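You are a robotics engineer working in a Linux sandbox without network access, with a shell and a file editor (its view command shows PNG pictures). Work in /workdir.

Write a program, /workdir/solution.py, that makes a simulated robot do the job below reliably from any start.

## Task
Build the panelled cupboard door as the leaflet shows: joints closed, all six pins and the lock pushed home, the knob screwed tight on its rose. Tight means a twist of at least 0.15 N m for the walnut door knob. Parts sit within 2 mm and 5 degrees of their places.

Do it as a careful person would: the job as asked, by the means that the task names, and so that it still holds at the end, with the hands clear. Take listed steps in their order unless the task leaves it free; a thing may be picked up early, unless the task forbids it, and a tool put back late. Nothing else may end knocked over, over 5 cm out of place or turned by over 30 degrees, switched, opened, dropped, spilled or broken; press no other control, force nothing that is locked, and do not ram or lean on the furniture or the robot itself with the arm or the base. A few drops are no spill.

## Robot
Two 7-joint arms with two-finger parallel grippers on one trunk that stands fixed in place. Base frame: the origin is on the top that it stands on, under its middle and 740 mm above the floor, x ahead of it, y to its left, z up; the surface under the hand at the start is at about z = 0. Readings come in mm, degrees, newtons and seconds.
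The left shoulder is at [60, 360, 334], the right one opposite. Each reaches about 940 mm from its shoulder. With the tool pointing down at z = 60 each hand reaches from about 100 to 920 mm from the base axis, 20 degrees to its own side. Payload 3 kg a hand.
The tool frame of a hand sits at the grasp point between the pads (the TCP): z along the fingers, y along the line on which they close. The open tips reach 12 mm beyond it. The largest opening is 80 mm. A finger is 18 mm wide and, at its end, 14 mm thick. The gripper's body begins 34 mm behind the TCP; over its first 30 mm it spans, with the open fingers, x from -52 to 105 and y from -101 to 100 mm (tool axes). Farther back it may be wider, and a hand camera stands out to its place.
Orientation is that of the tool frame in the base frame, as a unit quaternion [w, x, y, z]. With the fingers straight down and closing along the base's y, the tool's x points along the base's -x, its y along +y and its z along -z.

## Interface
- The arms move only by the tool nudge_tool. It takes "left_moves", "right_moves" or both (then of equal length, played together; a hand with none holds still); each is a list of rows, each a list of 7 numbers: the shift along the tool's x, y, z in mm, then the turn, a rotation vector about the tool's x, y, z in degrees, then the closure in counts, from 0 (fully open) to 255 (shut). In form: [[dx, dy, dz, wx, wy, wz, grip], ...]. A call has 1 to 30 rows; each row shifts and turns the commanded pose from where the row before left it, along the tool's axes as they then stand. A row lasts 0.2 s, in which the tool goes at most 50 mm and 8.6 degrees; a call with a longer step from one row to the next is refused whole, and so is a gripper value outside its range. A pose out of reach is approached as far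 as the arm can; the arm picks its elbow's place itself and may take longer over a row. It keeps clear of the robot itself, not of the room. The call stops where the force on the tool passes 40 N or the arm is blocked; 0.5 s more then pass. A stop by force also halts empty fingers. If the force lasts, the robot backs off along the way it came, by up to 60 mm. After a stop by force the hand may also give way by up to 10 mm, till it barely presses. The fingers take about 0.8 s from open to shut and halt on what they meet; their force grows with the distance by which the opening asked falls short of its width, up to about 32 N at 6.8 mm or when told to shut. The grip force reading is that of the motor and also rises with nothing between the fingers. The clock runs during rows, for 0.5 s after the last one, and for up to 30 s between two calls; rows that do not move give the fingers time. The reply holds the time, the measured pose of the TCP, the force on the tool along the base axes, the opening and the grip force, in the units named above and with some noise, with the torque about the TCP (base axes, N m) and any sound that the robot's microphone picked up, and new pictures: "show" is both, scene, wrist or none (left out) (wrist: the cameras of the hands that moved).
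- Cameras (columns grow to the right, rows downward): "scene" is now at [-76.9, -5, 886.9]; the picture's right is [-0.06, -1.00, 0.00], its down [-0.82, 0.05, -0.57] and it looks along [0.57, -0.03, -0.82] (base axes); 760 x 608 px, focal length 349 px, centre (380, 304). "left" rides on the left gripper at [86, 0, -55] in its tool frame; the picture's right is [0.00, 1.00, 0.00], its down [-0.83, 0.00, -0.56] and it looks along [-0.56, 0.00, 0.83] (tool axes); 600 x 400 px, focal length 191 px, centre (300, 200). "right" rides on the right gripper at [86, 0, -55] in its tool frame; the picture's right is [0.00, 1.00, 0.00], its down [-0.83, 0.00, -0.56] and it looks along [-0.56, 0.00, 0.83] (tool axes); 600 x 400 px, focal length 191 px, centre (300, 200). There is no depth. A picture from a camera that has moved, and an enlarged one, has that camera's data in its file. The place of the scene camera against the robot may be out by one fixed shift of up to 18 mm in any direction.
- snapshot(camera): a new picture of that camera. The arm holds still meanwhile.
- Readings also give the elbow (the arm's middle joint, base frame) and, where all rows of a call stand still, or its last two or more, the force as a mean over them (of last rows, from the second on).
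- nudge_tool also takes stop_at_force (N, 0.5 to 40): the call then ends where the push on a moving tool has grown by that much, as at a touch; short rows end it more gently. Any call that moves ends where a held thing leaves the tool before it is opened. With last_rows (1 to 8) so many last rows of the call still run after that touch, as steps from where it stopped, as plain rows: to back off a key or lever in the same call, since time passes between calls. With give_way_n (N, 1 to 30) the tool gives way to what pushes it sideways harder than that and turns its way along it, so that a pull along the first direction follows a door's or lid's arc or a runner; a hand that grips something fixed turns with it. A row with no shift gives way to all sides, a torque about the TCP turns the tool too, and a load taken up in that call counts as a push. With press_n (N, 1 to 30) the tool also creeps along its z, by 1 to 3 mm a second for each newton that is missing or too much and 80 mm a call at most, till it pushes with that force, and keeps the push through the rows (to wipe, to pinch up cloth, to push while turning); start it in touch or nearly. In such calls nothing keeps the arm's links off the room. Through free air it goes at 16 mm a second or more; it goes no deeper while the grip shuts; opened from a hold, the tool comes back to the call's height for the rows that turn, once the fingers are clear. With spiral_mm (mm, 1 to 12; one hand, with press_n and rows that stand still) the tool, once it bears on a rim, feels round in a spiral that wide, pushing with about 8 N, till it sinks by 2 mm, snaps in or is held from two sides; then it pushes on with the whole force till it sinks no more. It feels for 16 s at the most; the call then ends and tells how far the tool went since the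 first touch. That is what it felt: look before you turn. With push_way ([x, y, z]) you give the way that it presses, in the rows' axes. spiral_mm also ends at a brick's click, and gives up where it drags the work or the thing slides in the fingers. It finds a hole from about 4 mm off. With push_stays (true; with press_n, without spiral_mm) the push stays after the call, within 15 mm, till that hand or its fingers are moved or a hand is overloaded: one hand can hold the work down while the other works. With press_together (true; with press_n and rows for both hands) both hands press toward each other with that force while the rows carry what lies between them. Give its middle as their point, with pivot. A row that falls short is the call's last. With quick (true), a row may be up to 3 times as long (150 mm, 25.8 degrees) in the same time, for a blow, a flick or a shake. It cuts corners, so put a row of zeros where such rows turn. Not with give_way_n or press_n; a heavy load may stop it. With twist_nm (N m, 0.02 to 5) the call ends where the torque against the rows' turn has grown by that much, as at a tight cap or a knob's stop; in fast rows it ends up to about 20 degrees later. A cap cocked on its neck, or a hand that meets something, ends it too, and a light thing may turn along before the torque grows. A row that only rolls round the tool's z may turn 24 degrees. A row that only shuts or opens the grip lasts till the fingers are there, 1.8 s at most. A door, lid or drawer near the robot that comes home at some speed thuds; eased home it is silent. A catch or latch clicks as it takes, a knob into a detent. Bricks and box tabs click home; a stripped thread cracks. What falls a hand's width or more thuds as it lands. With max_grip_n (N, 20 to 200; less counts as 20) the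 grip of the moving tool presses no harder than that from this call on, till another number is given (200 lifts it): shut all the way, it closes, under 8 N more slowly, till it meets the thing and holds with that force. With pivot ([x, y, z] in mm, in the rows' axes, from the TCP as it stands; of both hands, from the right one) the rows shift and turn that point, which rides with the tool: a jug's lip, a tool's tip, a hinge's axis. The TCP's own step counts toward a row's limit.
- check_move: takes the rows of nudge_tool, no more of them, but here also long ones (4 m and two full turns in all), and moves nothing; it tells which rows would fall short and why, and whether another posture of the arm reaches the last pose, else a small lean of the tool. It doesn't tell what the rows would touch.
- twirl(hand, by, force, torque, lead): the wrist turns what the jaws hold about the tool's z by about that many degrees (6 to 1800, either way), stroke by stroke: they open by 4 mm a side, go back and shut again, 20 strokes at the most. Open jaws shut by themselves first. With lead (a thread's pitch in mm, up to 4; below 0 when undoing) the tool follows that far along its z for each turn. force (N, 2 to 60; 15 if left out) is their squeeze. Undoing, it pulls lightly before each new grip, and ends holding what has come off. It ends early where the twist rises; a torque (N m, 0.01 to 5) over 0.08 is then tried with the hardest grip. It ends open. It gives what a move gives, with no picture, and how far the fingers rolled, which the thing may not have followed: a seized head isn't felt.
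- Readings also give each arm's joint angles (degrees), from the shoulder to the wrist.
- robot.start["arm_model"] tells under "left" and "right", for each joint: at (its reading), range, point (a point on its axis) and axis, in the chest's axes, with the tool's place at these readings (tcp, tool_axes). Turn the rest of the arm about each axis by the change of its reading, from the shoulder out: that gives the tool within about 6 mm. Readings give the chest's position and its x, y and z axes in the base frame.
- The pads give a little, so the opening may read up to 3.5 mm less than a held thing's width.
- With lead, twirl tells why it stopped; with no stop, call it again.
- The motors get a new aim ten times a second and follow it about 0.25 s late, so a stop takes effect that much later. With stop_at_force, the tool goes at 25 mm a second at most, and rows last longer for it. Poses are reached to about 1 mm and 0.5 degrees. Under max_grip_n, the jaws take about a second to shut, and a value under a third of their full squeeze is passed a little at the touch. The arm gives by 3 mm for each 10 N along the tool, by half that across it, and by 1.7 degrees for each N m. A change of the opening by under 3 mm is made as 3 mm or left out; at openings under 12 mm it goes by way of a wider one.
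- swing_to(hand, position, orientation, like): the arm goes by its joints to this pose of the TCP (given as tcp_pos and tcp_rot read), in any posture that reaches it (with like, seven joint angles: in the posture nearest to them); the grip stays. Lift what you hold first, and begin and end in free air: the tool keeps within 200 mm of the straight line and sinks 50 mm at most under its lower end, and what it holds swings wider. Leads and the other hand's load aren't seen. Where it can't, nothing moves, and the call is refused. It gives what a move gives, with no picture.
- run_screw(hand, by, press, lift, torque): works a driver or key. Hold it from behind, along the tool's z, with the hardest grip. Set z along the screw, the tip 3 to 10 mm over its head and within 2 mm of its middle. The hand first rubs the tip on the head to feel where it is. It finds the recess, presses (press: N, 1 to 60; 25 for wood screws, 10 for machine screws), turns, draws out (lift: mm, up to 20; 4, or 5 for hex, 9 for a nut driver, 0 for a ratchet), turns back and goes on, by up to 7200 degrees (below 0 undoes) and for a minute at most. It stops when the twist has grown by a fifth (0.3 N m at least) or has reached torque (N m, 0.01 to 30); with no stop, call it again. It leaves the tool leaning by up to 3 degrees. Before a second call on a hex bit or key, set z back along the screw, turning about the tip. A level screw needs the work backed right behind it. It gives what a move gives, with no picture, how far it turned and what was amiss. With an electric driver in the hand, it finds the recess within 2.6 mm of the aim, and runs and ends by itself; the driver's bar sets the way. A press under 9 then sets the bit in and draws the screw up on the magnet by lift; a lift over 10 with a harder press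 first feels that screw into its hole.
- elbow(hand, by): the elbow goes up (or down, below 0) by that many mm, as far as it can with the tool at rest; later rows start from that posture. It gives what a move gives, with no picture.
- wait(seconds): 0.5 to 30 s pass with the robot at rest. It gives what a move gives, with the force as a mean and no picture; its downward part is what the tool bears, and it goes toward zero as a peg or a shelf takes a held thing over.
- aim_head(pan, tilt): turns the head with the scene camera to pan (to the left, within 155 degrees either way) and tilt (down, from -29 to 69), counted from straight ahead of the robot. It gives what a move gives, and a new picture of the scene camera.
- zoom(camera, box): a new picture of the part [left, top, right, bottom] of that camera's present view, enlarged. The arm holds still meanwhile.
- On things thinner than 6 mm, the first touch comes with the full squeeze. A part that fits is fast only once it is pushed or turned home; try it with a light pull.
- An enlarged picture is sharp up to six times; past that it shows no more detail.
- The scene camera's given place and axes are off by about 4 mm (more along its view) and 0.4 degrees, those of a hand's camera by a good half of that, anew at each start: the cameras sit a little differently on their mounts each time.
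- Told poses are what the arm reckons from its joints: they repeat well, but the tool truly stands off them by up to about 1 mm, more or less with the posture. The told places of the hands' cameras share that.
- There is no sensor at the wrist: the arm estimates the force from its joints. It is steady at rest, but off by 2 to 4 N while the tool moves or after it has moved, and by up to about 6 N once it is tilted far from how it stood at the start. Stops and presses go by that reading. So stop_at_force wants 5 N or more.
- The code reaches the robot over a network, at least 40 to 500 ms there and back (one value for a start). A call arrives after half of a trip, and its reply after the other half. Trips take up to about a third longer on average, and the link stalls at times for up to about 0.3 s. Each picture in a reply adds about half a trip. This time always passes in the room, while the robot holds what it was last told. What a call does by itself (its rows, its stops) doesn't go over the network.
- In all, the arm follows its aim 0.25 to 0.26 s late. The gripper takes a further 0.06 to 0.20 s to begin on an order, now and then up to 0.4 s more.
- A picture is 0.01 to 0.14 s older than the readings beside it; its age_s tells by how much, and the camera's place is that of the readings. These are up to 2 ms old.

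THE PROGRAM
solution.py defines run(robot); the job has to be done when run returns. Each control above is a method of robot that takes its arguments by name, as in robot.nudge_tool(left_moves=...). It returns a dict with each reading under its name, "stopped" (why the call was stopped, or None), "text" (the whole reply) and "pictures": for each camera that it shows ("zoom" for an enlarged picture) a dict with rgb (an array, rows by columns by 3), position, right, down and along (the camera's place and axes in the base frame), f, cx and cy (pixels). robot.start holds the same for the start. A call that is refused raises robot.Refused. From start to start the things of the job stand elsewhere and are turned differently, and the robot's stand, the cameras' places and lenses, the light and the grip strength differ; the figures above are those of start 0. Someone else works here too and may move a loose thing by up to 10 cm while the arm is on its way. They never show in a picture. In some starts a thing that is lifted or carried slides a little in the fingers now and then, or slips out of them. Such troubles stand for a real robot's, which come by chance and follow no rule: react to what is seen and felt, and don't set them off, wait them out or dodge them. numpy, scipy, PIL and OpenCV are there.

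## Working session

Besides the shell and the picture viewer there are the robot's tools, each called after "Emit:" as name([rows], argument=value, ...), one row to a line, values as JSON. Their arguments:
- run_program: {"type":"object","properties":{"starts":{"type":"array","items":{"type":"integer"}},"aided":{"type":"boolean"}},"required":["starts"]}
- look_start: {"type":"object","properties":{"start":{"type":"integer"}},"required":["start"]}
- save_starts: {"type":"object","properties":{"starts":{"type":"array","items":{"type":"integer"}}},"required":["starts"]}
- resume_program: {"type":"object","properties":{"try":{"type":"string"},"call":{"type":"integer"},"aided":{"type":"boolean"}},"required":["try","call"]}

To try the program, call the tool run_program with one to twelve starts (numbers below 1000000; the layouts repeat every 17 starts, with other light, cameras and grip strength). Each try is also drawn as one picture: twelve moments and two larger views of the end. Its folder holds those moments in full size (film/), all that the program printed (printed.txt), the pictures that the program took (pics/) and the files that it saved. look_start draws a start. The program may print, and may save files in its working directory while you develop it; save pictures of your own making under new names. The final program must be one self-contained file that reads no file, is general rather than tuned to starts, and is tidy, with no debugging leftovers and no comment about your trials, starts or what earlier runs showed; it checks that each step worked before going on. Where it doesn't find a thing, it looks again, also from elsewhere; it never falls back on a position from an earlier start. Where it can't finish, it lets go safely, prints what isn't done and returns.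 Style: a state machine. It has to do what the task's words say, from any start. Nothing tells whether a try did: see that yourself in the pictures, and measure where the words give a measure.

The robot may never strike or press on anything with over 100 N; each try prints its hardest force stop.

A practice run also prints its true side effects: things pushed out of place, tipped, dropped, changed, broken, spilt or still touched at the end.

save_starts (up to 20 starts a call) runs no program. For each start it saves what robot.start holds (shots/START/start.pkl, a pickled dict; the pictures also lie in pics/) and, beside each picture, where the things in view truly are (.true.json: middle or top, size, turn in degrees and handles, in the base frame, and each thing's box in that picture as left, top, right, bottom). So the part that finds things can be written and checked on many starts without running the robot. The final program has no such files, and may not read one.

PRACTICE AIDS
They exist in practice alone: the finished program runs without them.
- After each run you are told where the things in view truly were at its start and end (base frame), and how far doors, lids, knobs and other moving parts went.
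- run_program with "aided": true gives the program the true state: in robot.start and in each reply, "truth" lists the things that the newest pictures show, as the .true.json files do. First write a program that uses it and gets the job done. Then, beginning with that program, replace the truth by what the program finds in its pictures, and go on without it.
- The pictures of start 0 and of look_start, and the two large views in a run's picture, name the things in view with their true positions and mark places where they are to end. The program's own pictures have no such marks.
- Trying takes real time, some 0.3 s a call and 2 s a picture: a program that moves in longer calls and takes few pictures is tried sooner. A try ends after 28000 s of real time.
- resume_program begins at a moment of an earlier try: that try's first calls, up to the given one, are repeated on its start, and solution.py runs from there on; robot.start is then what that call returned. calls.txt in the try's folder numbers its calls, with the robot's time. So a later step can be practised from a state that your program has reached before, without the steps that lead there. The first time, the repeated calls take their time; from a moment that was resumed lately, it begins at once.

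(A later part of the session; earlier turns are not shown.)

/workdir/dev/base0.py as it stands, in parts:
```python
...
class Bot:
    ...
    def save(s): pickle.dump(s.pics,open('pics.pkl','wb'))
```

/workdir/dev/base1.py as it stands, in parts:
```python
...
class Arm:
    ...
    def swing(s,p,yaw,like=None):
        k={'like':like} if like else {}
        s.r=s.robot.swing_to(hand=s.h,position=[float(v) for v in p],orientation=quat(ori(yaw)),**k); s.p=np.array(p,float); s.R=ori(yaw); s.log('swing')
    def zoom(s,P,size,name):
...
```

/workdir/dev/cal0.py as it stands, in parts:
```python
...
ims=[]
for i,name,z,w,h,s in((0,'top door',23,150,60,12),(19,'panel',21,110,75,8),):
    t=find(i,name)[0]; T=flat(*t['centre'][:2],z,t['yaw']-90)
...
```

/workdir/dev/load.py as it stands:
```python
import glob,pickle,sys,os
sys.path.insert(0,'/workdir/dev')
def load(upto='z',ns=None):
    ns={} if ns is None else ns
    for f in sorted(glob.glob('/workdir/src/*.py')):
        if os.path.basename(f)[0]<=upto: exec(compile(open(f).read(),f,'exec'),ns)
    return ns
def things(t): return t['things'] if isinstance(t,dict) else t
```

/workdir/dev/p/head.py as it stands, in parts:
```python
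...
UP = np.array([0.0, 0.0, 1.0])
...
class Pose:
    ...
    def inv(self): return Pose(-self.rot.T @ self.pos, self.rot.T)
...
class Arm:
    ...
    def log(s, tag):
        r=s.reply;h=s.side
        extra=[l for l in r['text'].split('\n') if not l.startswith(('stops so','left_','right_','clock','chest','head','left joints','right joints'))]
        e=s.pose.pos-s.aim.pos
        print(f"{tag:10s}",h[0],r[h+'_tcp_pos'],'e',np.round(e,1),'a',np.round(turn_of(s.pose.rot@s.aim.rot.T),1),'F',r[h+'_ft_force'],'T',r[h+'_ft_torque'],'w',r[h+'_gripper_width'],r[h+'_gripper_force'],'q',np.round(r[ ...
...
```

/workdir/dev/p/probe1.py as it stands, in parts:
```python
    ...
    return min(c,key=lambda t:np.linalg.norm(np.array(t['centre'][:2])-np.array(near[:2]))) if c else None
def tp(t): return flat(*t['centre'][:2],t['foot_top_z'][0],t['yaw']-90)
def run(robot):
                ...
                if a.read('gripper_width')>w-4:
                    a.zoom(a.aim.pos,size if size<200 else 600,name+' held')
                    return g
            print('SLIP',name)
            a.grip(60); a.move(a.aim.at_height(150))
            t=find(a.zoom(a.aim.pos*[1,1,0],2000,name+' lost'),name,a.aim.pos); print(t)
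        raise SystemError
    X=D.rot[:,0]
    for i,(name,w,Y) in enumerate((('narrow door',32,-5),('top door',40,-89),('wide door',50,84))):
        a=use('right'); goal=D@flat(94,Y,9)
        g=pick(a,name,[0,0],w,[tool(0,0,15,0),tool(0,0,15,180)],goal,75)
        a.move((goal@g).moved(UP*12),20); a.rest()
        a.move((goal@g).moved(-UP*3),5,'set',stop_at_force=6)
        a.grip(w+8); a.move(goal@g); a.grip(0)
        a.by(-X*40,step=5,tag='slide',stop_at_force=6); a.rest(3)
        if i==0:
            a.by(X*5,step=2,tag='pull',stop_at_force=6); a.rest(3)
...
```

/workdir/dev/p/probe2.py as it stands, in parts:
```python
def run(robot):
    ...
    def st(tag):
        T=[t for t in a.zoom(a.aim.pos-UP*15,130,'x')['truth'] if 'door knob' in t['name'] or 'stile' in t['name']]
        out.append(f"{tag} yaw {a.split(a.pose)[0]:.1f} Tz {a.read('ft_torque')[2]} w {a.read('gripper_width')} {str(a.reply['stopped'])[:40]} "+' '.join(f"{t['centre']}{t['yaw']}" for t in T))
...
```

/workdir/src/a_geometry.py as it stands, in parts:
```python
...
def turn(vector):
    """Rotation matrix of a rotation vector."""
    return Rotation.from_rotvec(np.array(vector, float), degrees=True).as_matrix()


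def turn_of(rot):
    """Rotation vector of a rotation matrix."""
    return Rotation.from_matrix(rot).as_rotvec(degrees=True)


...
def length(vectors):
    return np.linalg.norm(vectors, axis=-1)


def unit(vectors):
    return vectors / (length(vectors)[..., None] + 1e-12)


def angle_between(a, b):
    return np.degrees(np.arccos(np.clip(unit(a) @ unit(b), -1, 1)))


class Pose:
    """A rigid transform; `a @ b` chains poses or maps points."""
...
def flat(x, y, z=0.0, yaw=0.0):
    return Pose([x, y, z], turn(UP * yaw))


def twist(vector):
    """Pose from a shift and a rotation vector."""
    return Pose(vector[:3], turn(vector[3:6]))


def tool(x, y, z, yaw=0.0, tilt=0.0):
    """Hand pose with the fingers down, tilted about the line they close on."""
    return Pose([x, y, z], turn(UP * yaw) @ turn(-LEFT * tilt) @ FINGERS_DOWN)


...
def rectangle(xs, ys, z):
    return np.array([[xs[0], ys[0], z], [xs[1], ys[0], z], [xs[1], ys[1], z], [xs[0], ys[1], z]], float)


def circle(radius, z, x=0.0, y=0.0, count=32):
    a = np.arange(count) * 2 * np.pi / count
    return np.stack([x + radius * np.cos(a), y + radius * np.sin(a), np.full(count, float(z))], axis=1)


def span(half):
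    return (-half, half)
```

View /workdir/tmp/a.png

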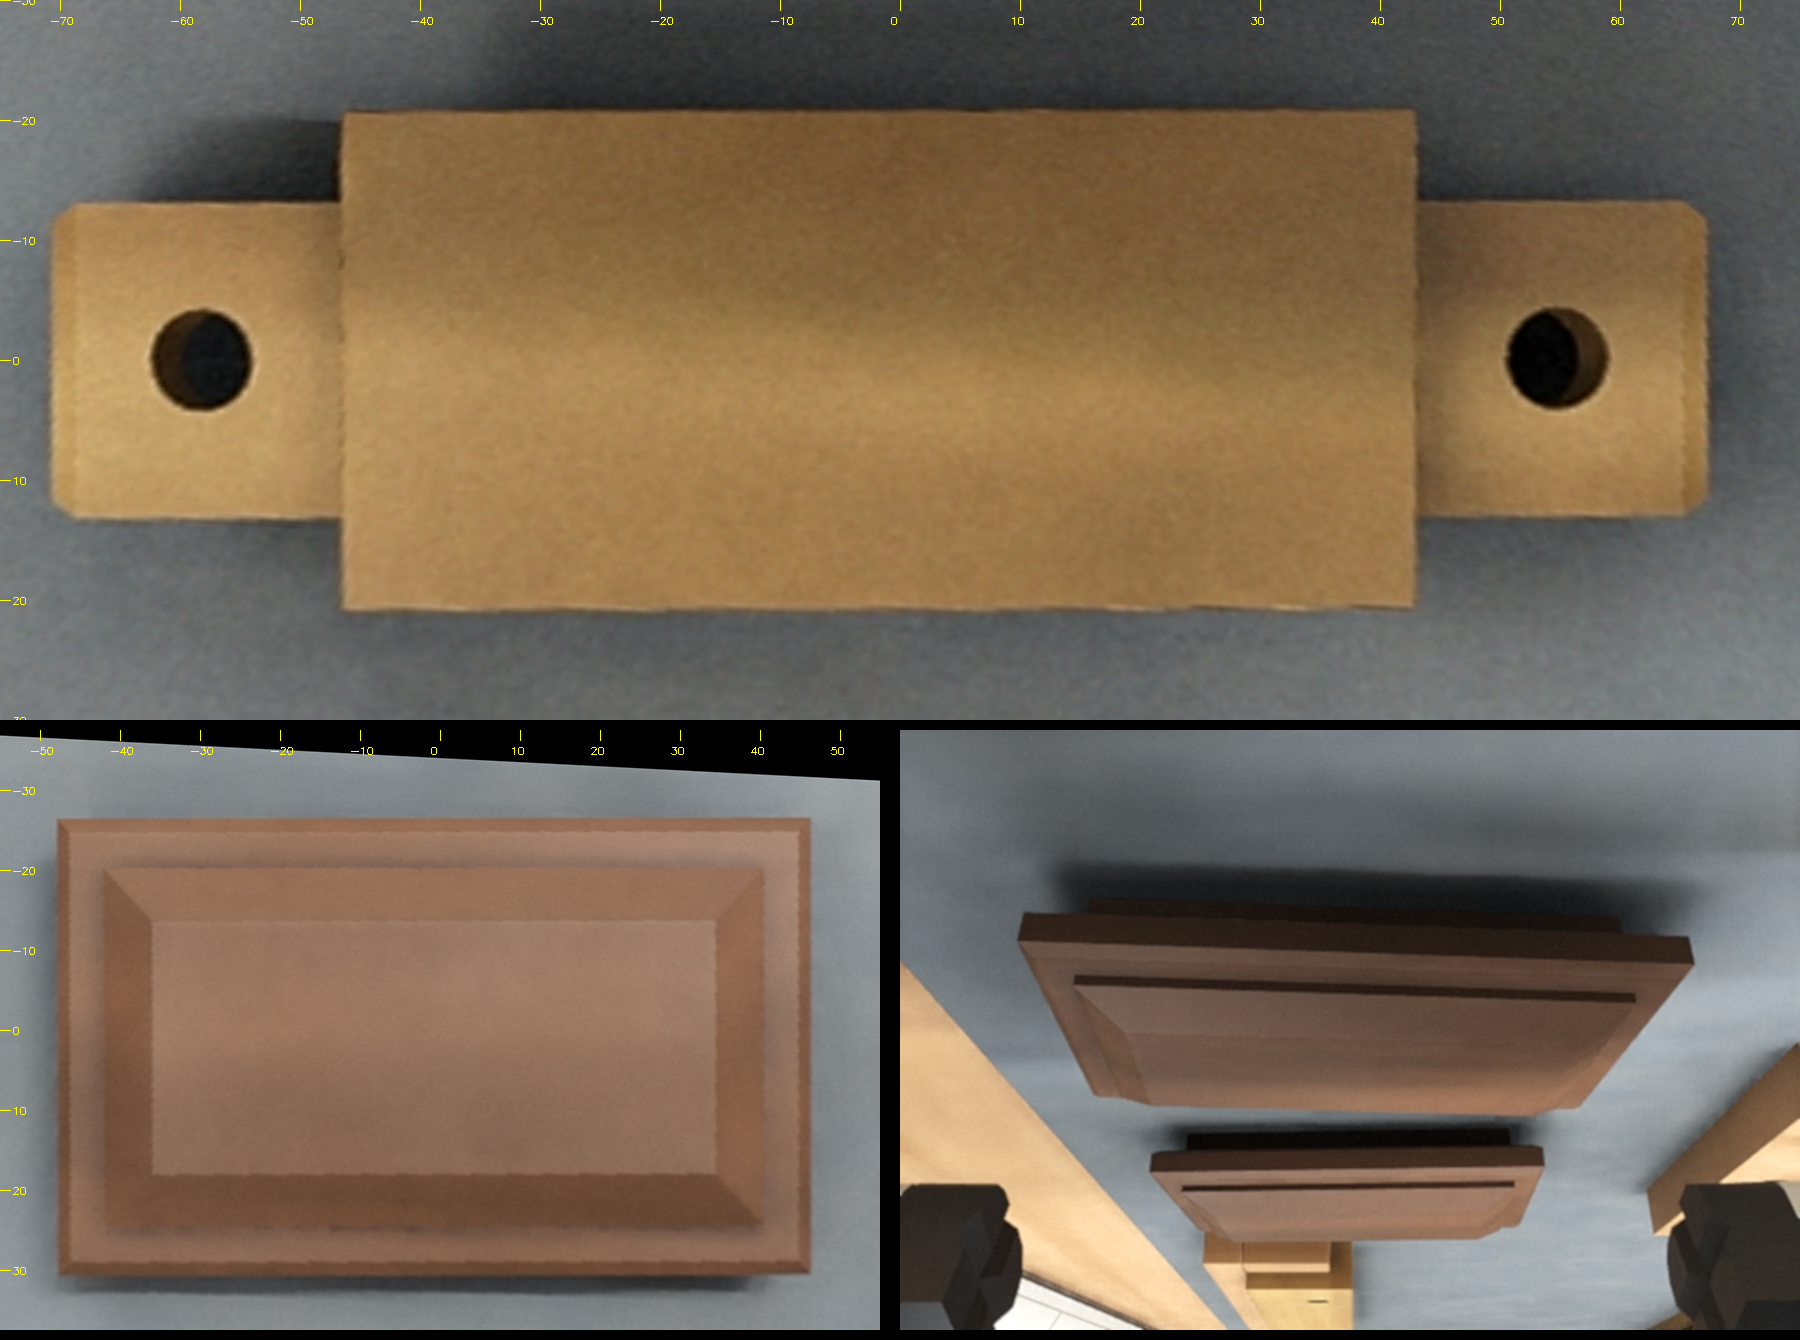

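```bash
cd /workdir && cat > src/b_kit.py <<'EOF'


# ---------------------------------------------------------------------------
# The kit. A part's frame has its origin under its middle; in the finished door
# its axes are the door's: x from the hanging to the closing stile, y along them.
# ---------------------------------------------------------------------------

BOARD_Z = 9.0
WOOD = 20.0
DOOR_Z = BOARD_Z + WOOD
JOINT_YS = (-89.0, -5.0, 84.0)
CLOSING_X = 124.0
STUD = (3.0, -47.0)
LOCK_HOLE = (3.0, 40.0)


@dataclass(eq=False)
class Shape:
    """What a part looks like (lines, solids) and takes up (solids)."""
    material: str
    width: float
    lines: list
    solids: list
    round: bool = False

    def __post_init__(self):
        self.corners = np.vstack(self.solids)
        self.height = self.corners[:, 2].max()
        self.middle = np.array([0, 0, self.height / 2])
        self.size = length(self.corners - self.middle).max()
        points, tangents = [], []
        for line in self.lines:
            for a, b in zip(line[:-1], line[1:]):
                count = max(1, int(length(b - a) / 3))
                points += [a + (b - a) * (i + 0.5) / count for i in range(count)]
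                tangents += [unit(b - a)] * count
        self.points, self.tangents = np.reshape(points, (-1, 3)), np.reshape(tangents, (-1, 3))


def loop(points):
    """Closed line; lines run with the face that they bound on their left."""
    return np.vstack([points, points[:1]])


def ring(radius, z, x=0.0, y=0.0, count=16):
    return loop(circle(radius / np.cos(np.pi / count), z, x, y, count))


def hole(radius, z, x=0.0, y=0.0):
    return ring(radius, z, x, y)[::-1]


def rail_shape(width):
    w, t = width / 2, width / 2 - 7
    half = [np.array(line, float) for line in (
        [[-43, -t - 1, WOOD], [-43, -w, WOOD], [43, -w, WOOD], [43, -t - 1, WOOD]],
        [[49, -t, 14], [67, -t, 14]], [[69, 2 - t, 12], [69, t - 2, 12]], [[67, t, 14], [49, t, 14]],
        hole(4.1, 14, 56))]
    lines = half + [line * [-1, -1, 1] for line in half]
    return Shape("oak", width, lines, [box(span(43), span(w), (0, WOOD)), box(span(69), span(t), (6, 14))])


def stile_shape(hole_x, extra_lines=(), extra_solids=()):
    lines = [loop(rectangle(span(19), span(109), WOOD))] + [hole(4.1, WOOD, hole_x, y) for y in JOINT_YS]
    return Shape("oak", 38, lines + list(extra_lines), [box(span(19), span(109), (0, WOOD)), *extra_solids])


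def turned_shape(material, profile, lines):
    """A lathe-turned part from its (radius, height) profile."""
    solids = [np.vstack([circle(*a), circle(*b)]) for a, b in zip(profile[:-1], profile[1:]) if b[1] > a[1]]
    return Shape(material, 2 * max(radius for radius, _ in profile), lines, solids, round=True)


HANGING = stile_shape(6)
CLOSING = stile_shape(-6, [hole(8.1, WOOD, *LOCK_HOLE)], [box(STUD[0] + np.array(span(2.5)), STUD[1] + np.array(span(2.5)), (WOOD, 32))])
TOP_RAIL, NARROW_RAIL, WIDE_RAIL = rail_shape(40), rail_shape(32), rail_shape(50)
PANEL = Shape("walnut", 59, [loop(rectangle(span(48.5), span(29.5), 12))],
              [box(span(48.5), span(29.5), (7, 13)), box(span(41), span(22), (0, WOOD))])
PIN = turned_shape("red", [(2, 0), (4, 5), (4, 33.4), (3.4, 34)], [])
ROSE = turned_shape("brass", [(14, 0), (14, 2.8), (12.8, 4)], [ring(12.8, 4, count=32), hole(2.8, 4)])
LOCK = turned_shape("brass", [(7, 0), (8, 1.5), (8, 17.5), (10.5, 17.5), (10.5, 26), (9.5, 27)], [hole(5.7, 27)])
KNOB = turned_shape("walnut", [(8.5, 0), (8.5, 3), (7, 9), (7, 13), (14, 17), (14, 26), (11, 30)], [])
EOF
cat > src/c_vision.py <<'EOF'


# ---------------------------------------------------------------------------
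# Vision: shapes are searched for in a top view and then fitted to edges
# ---------------------------------------------------------------------------

CAMERA_MOUNT = Pose([86, 0, -55], np.array([[0, 1, 0], [-0.827, 0, -0.563], [-0.563, 0, 0.827]]).T)

# How far brightness, yellowness and redness may vary over one part.
TINT_SPREAD = {"oak": (0.7, 0.22, 0.2), "walnut": (1.0, 0.25, 0.25), "red": (1.2, 0.5, 0.5), "brass": (1.4, 0.5, 0.35)}


def tint(rgb):
    """Logarithmic brightness, yellowness and redness."""
    r, g, b = np.moveaxis(np.log(rgb + 12), -1, 0)
    return np.stack([(r + g + b) / 3, (r + g) / 2 - b, r - g], axis=-1)


def finger_solids(opening):
    """The two fingers as convex pieces in the tool frame."""
    half = opening / 2
    pad = box(span(9), (half, half + 14), (-9, 12.2))
    arm = np.vstack([rectangle(span(10), (half + 4, half + 17), -9), rectangle(span(11), (half + 10, half + 31), -34)])
    return [piece * [1, side, 1] for piece in (pad, arm) for side in (1, -1)]


class View:
    """A picture with its camera; `opening` is given for a hand's camera."""

    def __init__(self, picture, correction, opening=None):
        self.told = Pose(picture["position"], np.array([picture["right"], picture["down"], picture["along"]]).T)
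        self.pose = self.told @ correction
        self.focal, self.centre = picture["f"], np.array([picture["cx"], picture["cy"]]) - 0.5
        self.rgb = cv2.GaussianBlur(np.asarray(picture["rgb"], np.float32)[..., :3], (0, 0), 0.8)
        self.open = np.zeros(self.rgb.shape[:2], np.uint8)
        self.open[3:-3, 3:-3] = 1
        if opening is not None:
            self.open[max(0, int(self.centre[1] + 0.84 * self.focal)):] = 0
            hand = self.told @ CAMERA_MOUNT.inv
            self.open &= ~self.mask([hand @ piece for piece in finger_solids(opening)]) & 1

    def project(self, points):
        local = self.pose.inv @ points
        return self.centre + self.focal * local[..., :2] / np.maximum(local[..., 2:], 1.0)

    def rays(self, pixels):
        flat_rays = (pixels - self.centre) / self.focal
        return unit(np.concatenate([flat_rays, np.ones_like(flat_rays[..., :1])], axis=-1) @ self.pose.rot.T)

    def on_plane(self, pixels, z):
        rays = self.rays(pixels)
        return self.pose.pos + rays * (z - self.pose.pos[2]) / np.minimum(rays[..., 2:], -0.05)

    def scale(self, point):
        """Pixels to the millimetre at a point."""
        return self.focal / max((self.pose.inv @ point)[2], 20.0)

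    def mask(self, solids):
        mask = np.zeros(self.rgb.shape[:2], np.uint8)
        for solid in solids:
            pixels = np.clip(self.project(solid), -4000, 4000)
            cv2.fillConvexPoly(mask, cv2.convexHull(np.round(pixels * 8).astype(np.int32)), 1, shift=3)
        return mask

    def sees(self, pixels):
        return lookup(self.open, pixels, cv2.INTER_NEAREST) > 0


def lookup(image, pixels, mode=cv2.INTER_LINEAR):
    """Values of an image at an array of pixel positions; zero outside it."""
    grid = np.clip(pixels, -9999, 9999).astype(np.float32).reshape(pixels.shape[0], -1, 2)
    return cv2.remap(image, grid[..., 0], grid[..., 1], mode).reshape(pixels.shape[:-1] + image.shape[2:])


def silhouette(view, shape, pose):
    """Points and tangents, in the part's frame, of the outline that a view has of it."""
    points, tangents = [], []
    for solid in shape.solids:
        pixels = view.project(pose @ solid).astype(np.float32)
        hull = loop(solid[cv2.convexHull(pixels, clockwise=True, returnPoints=False)[:, 0]])
        steps = np.diff(hull, axis=0)
        counts = np.maximum(1, length(steps) // 1.5).astype(int)
        shares = np.concatenate([(np.arange(count) + 0.5) / count for count in counts])[:, None]
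        points.append(np.repeat(hull[:-1], counts, axis=0) + shares * np.repeat(steps, counts, axis=0))
        tangents.append(np.repeat(unit(steps), counts, axis=0))
    points, tangents = np.vstack(points), np.vstack(tangents)
    pixels, normals = image_normals(view, pose, points, tangents)
    outer = lookup(view.mask([pose @ solid for solid in shape.solids]), pixels + 2 * normals, cv2.INTER_NEAREST) == 0
    return points[outer], tangents[outer]


def image_normals(view, pose, points, tangents):
    pixels = view.project(pose @ points)
    along = unit(view.project(pose @ (points + 0.1 * tangents)) - pixels)
    return pixels, along[:, ::-1] * [-1, 1]


@dataclass
class Edges:
    """Model points, each with the plane through the camera in which its edge was found."""
    view: View
    points: np.ndarray
    planes: np.ndarray
    strength: np.ndarray
    colour: np.ndarray

    def gaps(self, pose):
        return np.sum(self.planes * (pose @ self.points - self.view.pose.pos), axis=1)


def find_edges(view, shape, pose, reach):
    """Look for each visible edge of the shape within `reach` mm of where `pose` puts it."""
    points, tangents = shape.points, shape.tangents
    if angle_between(pose.axis, view.pose.pos - pose.pos) > 78:
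        points, tangents = points[:0], tangents[:0]
    if shape.round:
        points, tangents = (np.vstack(pair) for pair in zip((points, tangents), silhouette(view, shape, pose)))
    if len(points) < 8:
        return None
    pixels, normals = image_normals(view, pose, points, tangents)
    seen = view.sees(pixels)
    if seen.sum() < 8:
        return None
    points, pixels, normals = points[seen], pixels[seen], normals[seen]
    scale = view.scale(pose @ shape.middle)
    limit = max(2, int(reach * scale + 0.5))
    steps = np.arange(-limit - 4, limit + 5)
    across, along = normals[:, None] * steps[:, None], normals[:, None, ::-1] * [1, -1]
    profile = np.mean([lookup(view.rgb, pixels[:, None] + across + side * along) for side in (-1.2, 0, 1.2)], axis=0)
    change = length(profile[:, 2:] - profile[:, :-2])
    before, here, after = change[:, 2:-4], change[:, 3:-3], change[:, 4:-2]
    inside, outside = tint(profile[:, 1:-7]), tint(profile[:, 7:-1])
    colour = np.median(tint(lookup(view.rgb, pixels - normals * (2 + min(reach, 3) * scale))), axis=0)
    likeness = np.exp(-0.5 * length((inside - colour) / TINT_SPREAD[shape.material]) ** 2)
    contrast = length((inside - outside) * [1, 2, 2])
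    merit = (here >= before) * (here > after) * likeness * contrast ** 2 / (contrast ** 2 + 0.2 ** 2)
    offsets = steps[4:-4]
    best = (np.arange(len(points)), np.argmax(merit * (here + 8) ** 0.5 * np.exp(-0.5 * (offsets / limit) ** 2), axis=1))
    bend = np.minimum(before[best] + after[best] - 2 * here[best], -1e-6)
    shift = offsets[best[1]] + np.clip(0.5 * (before[best] - after[best]) / bend, -0.5, 0.5)
    found = pixels + normals * shift[:, None]
    planes = unit(np.cross(view.rays(found - along[:, 0]), view.rays(found + along[:, 0])))
    return Edges(view, points, planes, merit[best], colour)


@dataclass
class Fit:
    """A fitted pose and the share of the shape's visible edges that were found there."""
    pose: Pose
    support: float = 0.0
    edges: list = field(default_factory=list)


def fit(views, shape, start, spread, reaches=(3, 3, 2, 1.2, 0.8), axes=np.eye(3)):
    """Fit a pose to the edges. `spread` says how far it may shift along and turn about `axes`."""
    pose, edges = start, []
    origin = start @ shape.middle
    for reach in reaches:
        edges = [found for found in (find_edges(view, shape, pose, reach) for view in views) if found]
        if not edges:
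            return Fit(pose)
        for _ in range(3):
            middle = pose @ shape.middle
            drift = np.r_[(middle - origin) @ axes, turn_of(pose.rot @ start.rot.T) @ axes]
            rows, targets = [np.diag(1 / np.array(spread, float))], [-drift / spread]
            for found in edges:
                gaps, noise = found.gaps(pose), 0.3 + 0.7 / found.view.scale(middle)
                weights = np.sqrt(found.strength / (1 + (gaps / max(0.4 * reach, noise)) ** 2) ** 2) / (2 * noise)
                levers = np.radians(np.cross(pose @ found.points - middle, found.planes))
                rows.append(np.hstack([found.planes @ axes, levers @ axes]) * weights[:, None])
                targets.append(-gaps * weights)
            step = np.linalg.lstsq(np.vstack(rows), np.concatenate(targets), rcond=None)[0]
            rot = turn(axes @ step[3:]) @ pose.rot
            pose = Pose(middle + axes @ step[:3] - rot @ shape.middle, rot)
    hits = [(np.abs(found.gaps(pose)) < 0.3 + 0.7 / found.view.scale(pose.pos)) * np.minimum(found.strength / 0.4, 1)
            for found in edges]
    return Fit(pose, float(np.concatenate(hits).mean()), edges)


def camera_correction(fits, start):
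    """How a hand's camera truly sits, from fits of one level, unmoved part seen from several sides."""
    def misfit(x):
        pose, correction = flat(*x[6:8], start.pos[2], x[8]), twist(x[:6])
        gaps = [x[:3] / 3, x[3:6] / 0.4]
        for found in (found for one in fits for found in one.edges):
            local = (found.view.told @ correction).inv @ pose @ found.points
            gaps.append(np.sum(found.planes @ found.view.pose.rot * local, axis=1) * np.sqrt(found.strength))
        return np.concatenate(gaps)

    x = least_squares(misfit, np.r_[np.zeros(6), start.pos[:2], start.yaw], loss="soft_l1", f_scale=0.5).x
    return twist(x[:6]), flat(*x[6:8], start.pos[2], x[8])
EOF
cat > dev/tools.py <<'EOF'
from load import *
load('c',globals())
from PIL import Image
SH={'top door':'TOP_RAIL','narrow door':'NARROW_RAIL','wide door':'WIDE_RAIL','closing':'CLOSING','hanging':'HANGING','walnut panel':'PANEL','pin':'PIN','rose':'ROSE','lock':'LOCK','door knob':'KNOB'}
def shape_of(t):
    for k,v in SH.items():
        if k in t['name']: return globals()[v]
def tpose(t): return flat(*t['centre'][:2],t['foot_top_z'][0],t['yaw']-90)
def draw(view,items,scale=1.0):
    im=cv2.resize(np.clip(view.rgb,0,255).astype(np.uint8),None,fx=scale,fy=scale,interpolation=cv2.INTER_CUBIC)
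    for shape,f in items:
        for e in f.edges:
            if e.view is not view: continue
            uv=(view.project(f.pose@e.points)+.5)*scale-.5; g=np.abs(e.gaps(f.pose))<0.3+0.7/view.scale(f.pose.pos)
            for p,ok,s in zip(uv,g,e.strength):
                cv2.circle(im,tuple(np.round(p*8).astype(int).tolist()),8,(0,255,0) if ok and s>.3 else ((255,255,0) if ok else (255,0,255)),-1,cv2.LINE_AA,3)
    return im
def sheet(ims,out,cols=3,labels=None):
    h=max(i.shape[0] for i in ims); w=max(i.shape[1] for i in ims)
    W=np.zeros((h*((len(ims)+cols-1)//cols),w*cols,3),np.uint8)
    for k,i in enumerate(ims):
        i=i.copy()
        if labels: cv2.putText(i,labels[k],(4,14),0,.45,(255,255,0),1,cv2.LINE_AA)
        W[k//cols*h:k//cols*h+i.shape[0],k%cols*w:k%cols*w+i.shape[1]]=i
    Image.fromarray(W).save(out)
FREE=(6,6,6,5,5,8)
def calib(P,hand,names=('rail','stile'),skip=()):
    """dev calibration against the true places"""
    corr=Pose()
    for it in range(2):
        data=[]
        for i,p in enumerate(P):
            if p['hand']!=hand or 'held' in p['name'] or i in skip: continue
            v=View(p['pic'],corr,p.get('w',80))
            for t in things(p['truth']):
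                s=shape_of(t)
                if s is None or t['tilt'] or not any(n in t['name'] for n in names): continue
                T=tpose(t)
                if v.sees(v.project(T@s.points)).mean()<.7 or v.scale(T.pos)<1 or angle_between(v.pose.pos-T.pos,UP)>55: continue
                f=fit([v],s,T,FREE,reaches=(5,4,3,2,1.2,.8))
                if f.support>.6: data.append((t['name']+str(t['centre']),T,f))
        keys=sorted({d[0] for d in data}); T0={d[0]:d[1] for d in data}
        def mis(x):
            c=twist(x[:6]); out=[x[:3]/30,x[3:6]/4,x[6:]*3]
            for k,T,f in data:
                j=6+3*keys.index(k); Q=T0[k]@flat(x[j],x[j+1],0,x[j+2])
                for e in f.edges:
                    out.append(np.sum(e.planes@e.view.pose.rot*((e.view.told@c).inv@Q@e.points),axis=1)*np.sqrt(e.strength))
            return np.concatenate(out)
        r=least_squares(mis,np.zeros(6+3*len(keys)),loss='soft_l1',f_scale=.5)
        corr=twist(r.x[:6])
    print(hand,'n',len(data),'corr',np.round(r.x[:6],2),'med',np.median(np.abs(r.fun)).round(3))
    return corr
EOF
cat > dev/t1.py <<'EOF'
from tools import *
import time
C={}
for run in('005_start13','011_start22','011_start25','011_start31','010_start17','010_start34'):
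    P=pickle.load(open(f'runs/{run}/pics.pkl','rb'))
    for h in('right','left'):
        try: C[run,h]=calib(P,h)
        except Exception as e: print(run,h,e)
pickle.dump({k:(v.pos,v.rot) for k,v in C.items()},open('tmp/corr.pkl','wb'))
P=pickle.load(open(f'runs/011_start25/pics.pkl','rb'))
ims=[];lab=[]
for i,p in enumerate(P[:20]):
    v=View(p['pic'],C['011_start25',p['hand']],p['w']); items=[]
    for t in things(p['truth']):
        s=shape_of(t)
        if s is None or s.round or t['tilt']: continue
        T=tpose(t)
        if v.sees(v.project(T@s.points)).mean()<.6: continue
        t0=time.time(); f=fit([v],s,T,FREE); d=T.inv@f.pose
        if i<12: print(i,p['name'],t['name'][:12],np.round(d.pos,1),np.round(turn_of(d.rot),1),round(f.support,2),np.round(f.edges[0].colour,2) if f.edges else '',round(time.time()-t0,2))
        items.append((s,f))
    ims.append(draw(v,items)); lab.append(f"{i} {p['name']}")
sel=[0,1,2,8,11,12,13,17,18]
sheet([ims[i] for i in sel],'tmp/a.png',3,[lab[i] for i in sel])
EOF
python3 dev/t1.py
```

```text
right n 6 corr [ 1.56 -0.64  1.51  0.16  0.01  0.11] med 0.103
left n 0 corr [0. 0. 0. 0. 0. 0.] med 0.0
right n 14 corr [ 0.13  2.82  2.85  0.84 -0.27  0.17] med 0.138
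left n 9 corr [-1.45  0.   -1.4  -0.06 -0.04  0.07] med 0.09
right n 16 corr [-0.08  4.46  3.05  0.38 -0.03  0.02] med 0.092
left n 8 corr [ 2.14  0.24  0.88 -0.04 -0.16  0.38] med 0.109
right n 14 corr [-0.52  2.08  2.09  0.35 -0.05 -0.19] med 0.086
left n 9 corr [ 0.37  1.17 -2.94  0.13 -0.1   0.  ] med 0.078
right n 13 corr [ 2.88 -0.29 -1.7   0.07 -0.08 -0.02] med 0.082
left n 1 corr [ 0.56  5.23 -3.7  -0.43  0.66  1.2 ] med 0.066
right n 15 corr [-0.86  0.75  0.37  0.52  0.32 -0.23] med 0.121
left n 2 corr [-11.42 -10.89  -3.78  -2.86   1.3    0.52] med 0.216
0 narrow door hover top door rai [0.6 0.  0.1] [-0.3 -0.   0.1] 1.0 [5.06 0.58 0.25] 0.01
0 narrow door hover narrow door  [-0.4 -0.3 -0.1] [-0.3  0.  -0. ] 1.0 [5.19 0.51 0.21] 0.01
1 narrow door held narrow door  [ 0.1 -0.3 -0.1] [ 0.3 -0.2  0.1] 0.77 [4.95 0.5  0.23] 0.01
1 narrow door held closing stil [-0.2 -0.5 -0.3] [-0.1 -0.1  0.4] 0.9 [5.27 0.44 0.18] 0.01
2 narrow door in narrow door  [ 0.7 -0.4 -0.6] [0.2 0.4 0.1] 0.87 [5.15 0.5  0.21] 0.01
2 narrow door in hanging stil [-0.2 -0.5  0.2] [-0.1  0.2 -0. ] 0.96 [5.06 0.55 0.24] 0.01
3 top door hover top door rai [-0.3  0.7 -0.4] [ 0.2  0.1 -0. ] 1.0 [5.18 0.5  0.22] 0.01
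3 top door hover wide door ra [-0.3 -0.9 -0.4] [-0.1 -0.1  0.5] 1.0 [5.23 0.51 0.21] 0.01
4 top door lost top door rai [ 1.   0.  -0.3] [ 0.4 -0.  -0.1] 1.0 [4.93 0.51 0.24] 0.01
4 top door lost narrow door  [ 0.3 -1.2 -1.6] [ 0.5 -0.2  0.2] 0.72 [5.15 0.46 0.2 ] 0.01
4 top door lost raised walnu [ 0.6 -0.1 -2.2] [ 1.3 -0.1 -0.3] 0.9 [4.83 0.26 0.22] 0.01
4 top door lost raised walnu [ 1.5 -0.2 -2.9] [ 1.7 -1.3 -2.2] 0.88 [4.77 0.26 0.21] 0.01
4 top door lost hanging stil [ 0.2 -0.6 -1.8] [-0.1 -0.2  0. ] 0.88 [5.15 0.48 0.2 ] 0.01
5 top door hover top door rai [ 0.7  0.  -0.7] [ 0.1  0.2 -0.1] 1.0 [5.21 0.45 0.2 ] 0.01
6 top door held top door rai [-1.  -0.8 -0.1] [-0.2  0.1 -0.4] 0.87 [4.9  0.55 0.26] 0.01
6 top door held narrow door  [-0.2 -0.6 -0.8] [ 0.2 -0.5  0. ] 0.97 [5.3  0.48 0.18] 0.01
7 top door in top door rai [ 0.4 -0.3 -0.2] [ 0.2 -0.3 -0. ] 0.74 [5.12 0.54 0.24] 0.01
7 top door in narrow door  [ 0.6 -0.1 -0.8] [ 0.2 -0.8 -0.4] 0.77 [5.32 0.47 0.18] 0.01
7 top door in hanging stil [ 0.1 -0.1 -0.6] [-0.   0.  -0.1] 0.94 [5.31 0.5  0.19] 0.01
8 wide door hover wide door ra [ 0.4 -0.3  0.1] [-0.1 -0.   0.4] 1.0 [5.22 0.51 0.21] 0.01
9 wide door held narrow door  [ 0.5 -0.3 -0.1] [ 0.2  0.1 -0. ] 0.77 [4.96 0.58 0.25] 0.01
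9 wide door held wide door ra [ 1.2 -0.   0.7] [ 0.1 -0.6  0.1] 0.88 [4.96 0.49 0.22] 0.01
10 wide door in narrow door  [ 0.1 -0.6 -0.4] [-0.1  0.1  0. ] 0.77 [5.05 0.56 0.24] 0.01
10 wide door in wide door ra [ 0.4  0.3 -0.4] [ 0.3  0.6 -0.1] 0.84 [5.2  0.48 0.19] 0.01
10 wide door in raised walnu [ 0.1 -0.   0.4] [-0.1  0.3 -0. ] 1.0 [5.05 0.27 0.24] 0.01
10 wide door in hanging stil [-0.2 -0.6  0.3] [-0.2 -0.5 -0.1] 0.96 [4.97 0.57 0.26] 0.01
11 panel hover wide door ra [ 0.   0.1 -0.1] [-0.2 -0.2 -0.1] 0.72 [5.31 0.43 0.14] 0.01
11 panel hover raised walnu [ 0.6 -0.1 -0.2] [ 0.3 -0.5 -0.1] 0.96 [4.79 0.31 0.25] 0.01
11 panel hover raised walnu [0.4 0.2 0.2] [-0.1 -0.1 -0.2] 1.0 [4.92 0.24 0.2 ] 0.01
```

View /workdir/tmp/a.png

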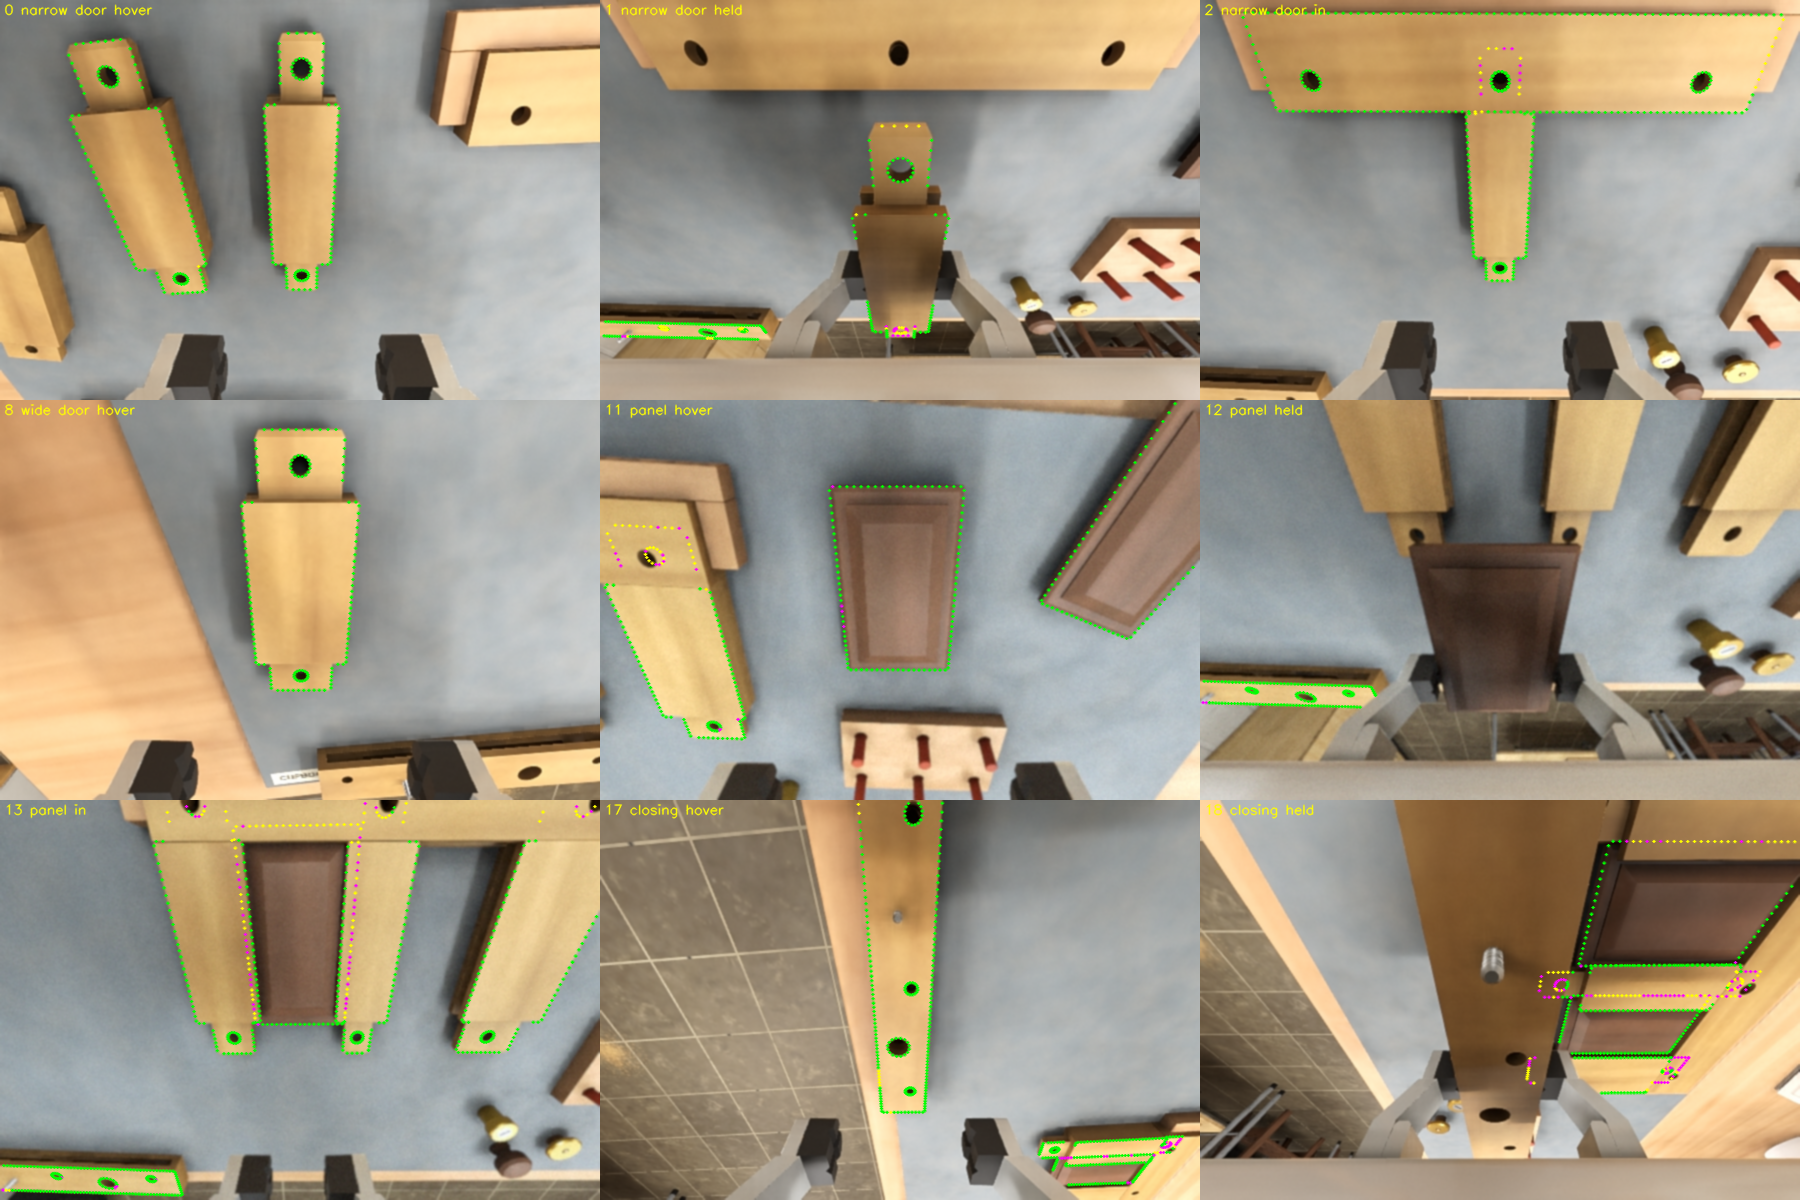

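```bash
cd /workdir && cat > dev/t2.py <<'EOF'
from tools import *
C={k:Pose(*v) for k,v in pickle.load(open('tmp/corr.pkl','rb')).items()}
P=pickle.load(open(f'runs/005_start13/pics.pkl','rb'))
c5=calib(P,'left',names=('panel',))
def outline(v,s,pose,sc):
    im=cv2.resize(np.clip(v.rgb/255,0,1)**.7*255,None,fx=sc,fy=sc,interpolation=cv2.INTER_CUBIC).clip(0,255).astype(np.uint8)
    pts,_=silhouette(v,s,pose)
    allp=np.vstack([pts,s.points])
    for p in (v.project(pose@allp)+.5)*sc-.5: cv2.circle(im,tuple(np.round(p*8).astype(int).tolist()),10,(0,255,0),-1,cv2.LINE_AA,3)
    for solid in s.solids:
        for p in (v.project(pose@solid)+.5)*sc-.5: cv2.circle(im,tuple(np.round(p*8).astype(int).tolist()),5,(0,255,255),-1,cv2.LINE_AA,3)
    return im
ims=[];lab=[]
jobs=[('005_start13',21,'lock'),('005_start13',23,'door knob'),('005_start13',24,'rose'),('005_start13',22,'lock'),('005_start13',25,'rose')]
P2=pickle.load(open(f'runs/011_start25/pics.pkl','rb'))
for run,i,name in jobs:
    p=P[i]; v=View(p['pic'],c5)
    t=[t for t in things(p['truth']) if name in t['name']][0]; s=shape_of(t); T=tpose(t)
    f=fit([v],s,T,(3,3,1,.1,.1,.01),reaches=(5,4,3,2,1,.6))
    print(name,np.round(f.pose.pos-T.pos,2),round(f.support,2)); ims.append(outline(v,s,f.pose,1))
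for i,p in enumerate(P2):
    for name,s,gz in(('pin held',PIN,34),('rose held',ROSE,10),('lock held',LOCK,28),('knob held',KNOB,26)):
        if p['name']==name and not(name=='pin held' and i>22):
            v=View(p['pic'],C['011_start25','left'],p['w']); H=v.told@CAMERA_MOUNT.inv
            T=H@tool(0,0,gz).inv
            f=fit([v],s,T,(3,3,3,1,1,.01),reaches=(3,2,1,.6))
            print(name,np.round((H.inv@f.pose).pos,2),round(f.pose.tilt,1),round(f.support,2)); ims.append(outline(v,s,f.pose,1))
sheet(ims,'tmp/a.png',3)
EOF
python3 dev/t2.py
```

```text
left n 1 corr [ 0.64  0.34 -5.62 -0.23 -0.03  0.07] med 0.026
lock [-0.3  -0.68  0.31] 0.95
door knob [-0.17  0.   -0.46] 0.67
rose [-0.14 -0.21 -0.01] 1.0
lock [-0.31 -0.62  0.14] 1.0
rose [-0.32 -0.12  0.09] 1.0
pin held [ 1.    0.24 32.54] 0.5 1.0
rose held [0.38 0.2  9.36] 0.3 0.98
lock held [ 2.02  0.21 26.54] 0.5 1.0
knob held [ 2.39  0.09 24.74] 0.3 0.53
```

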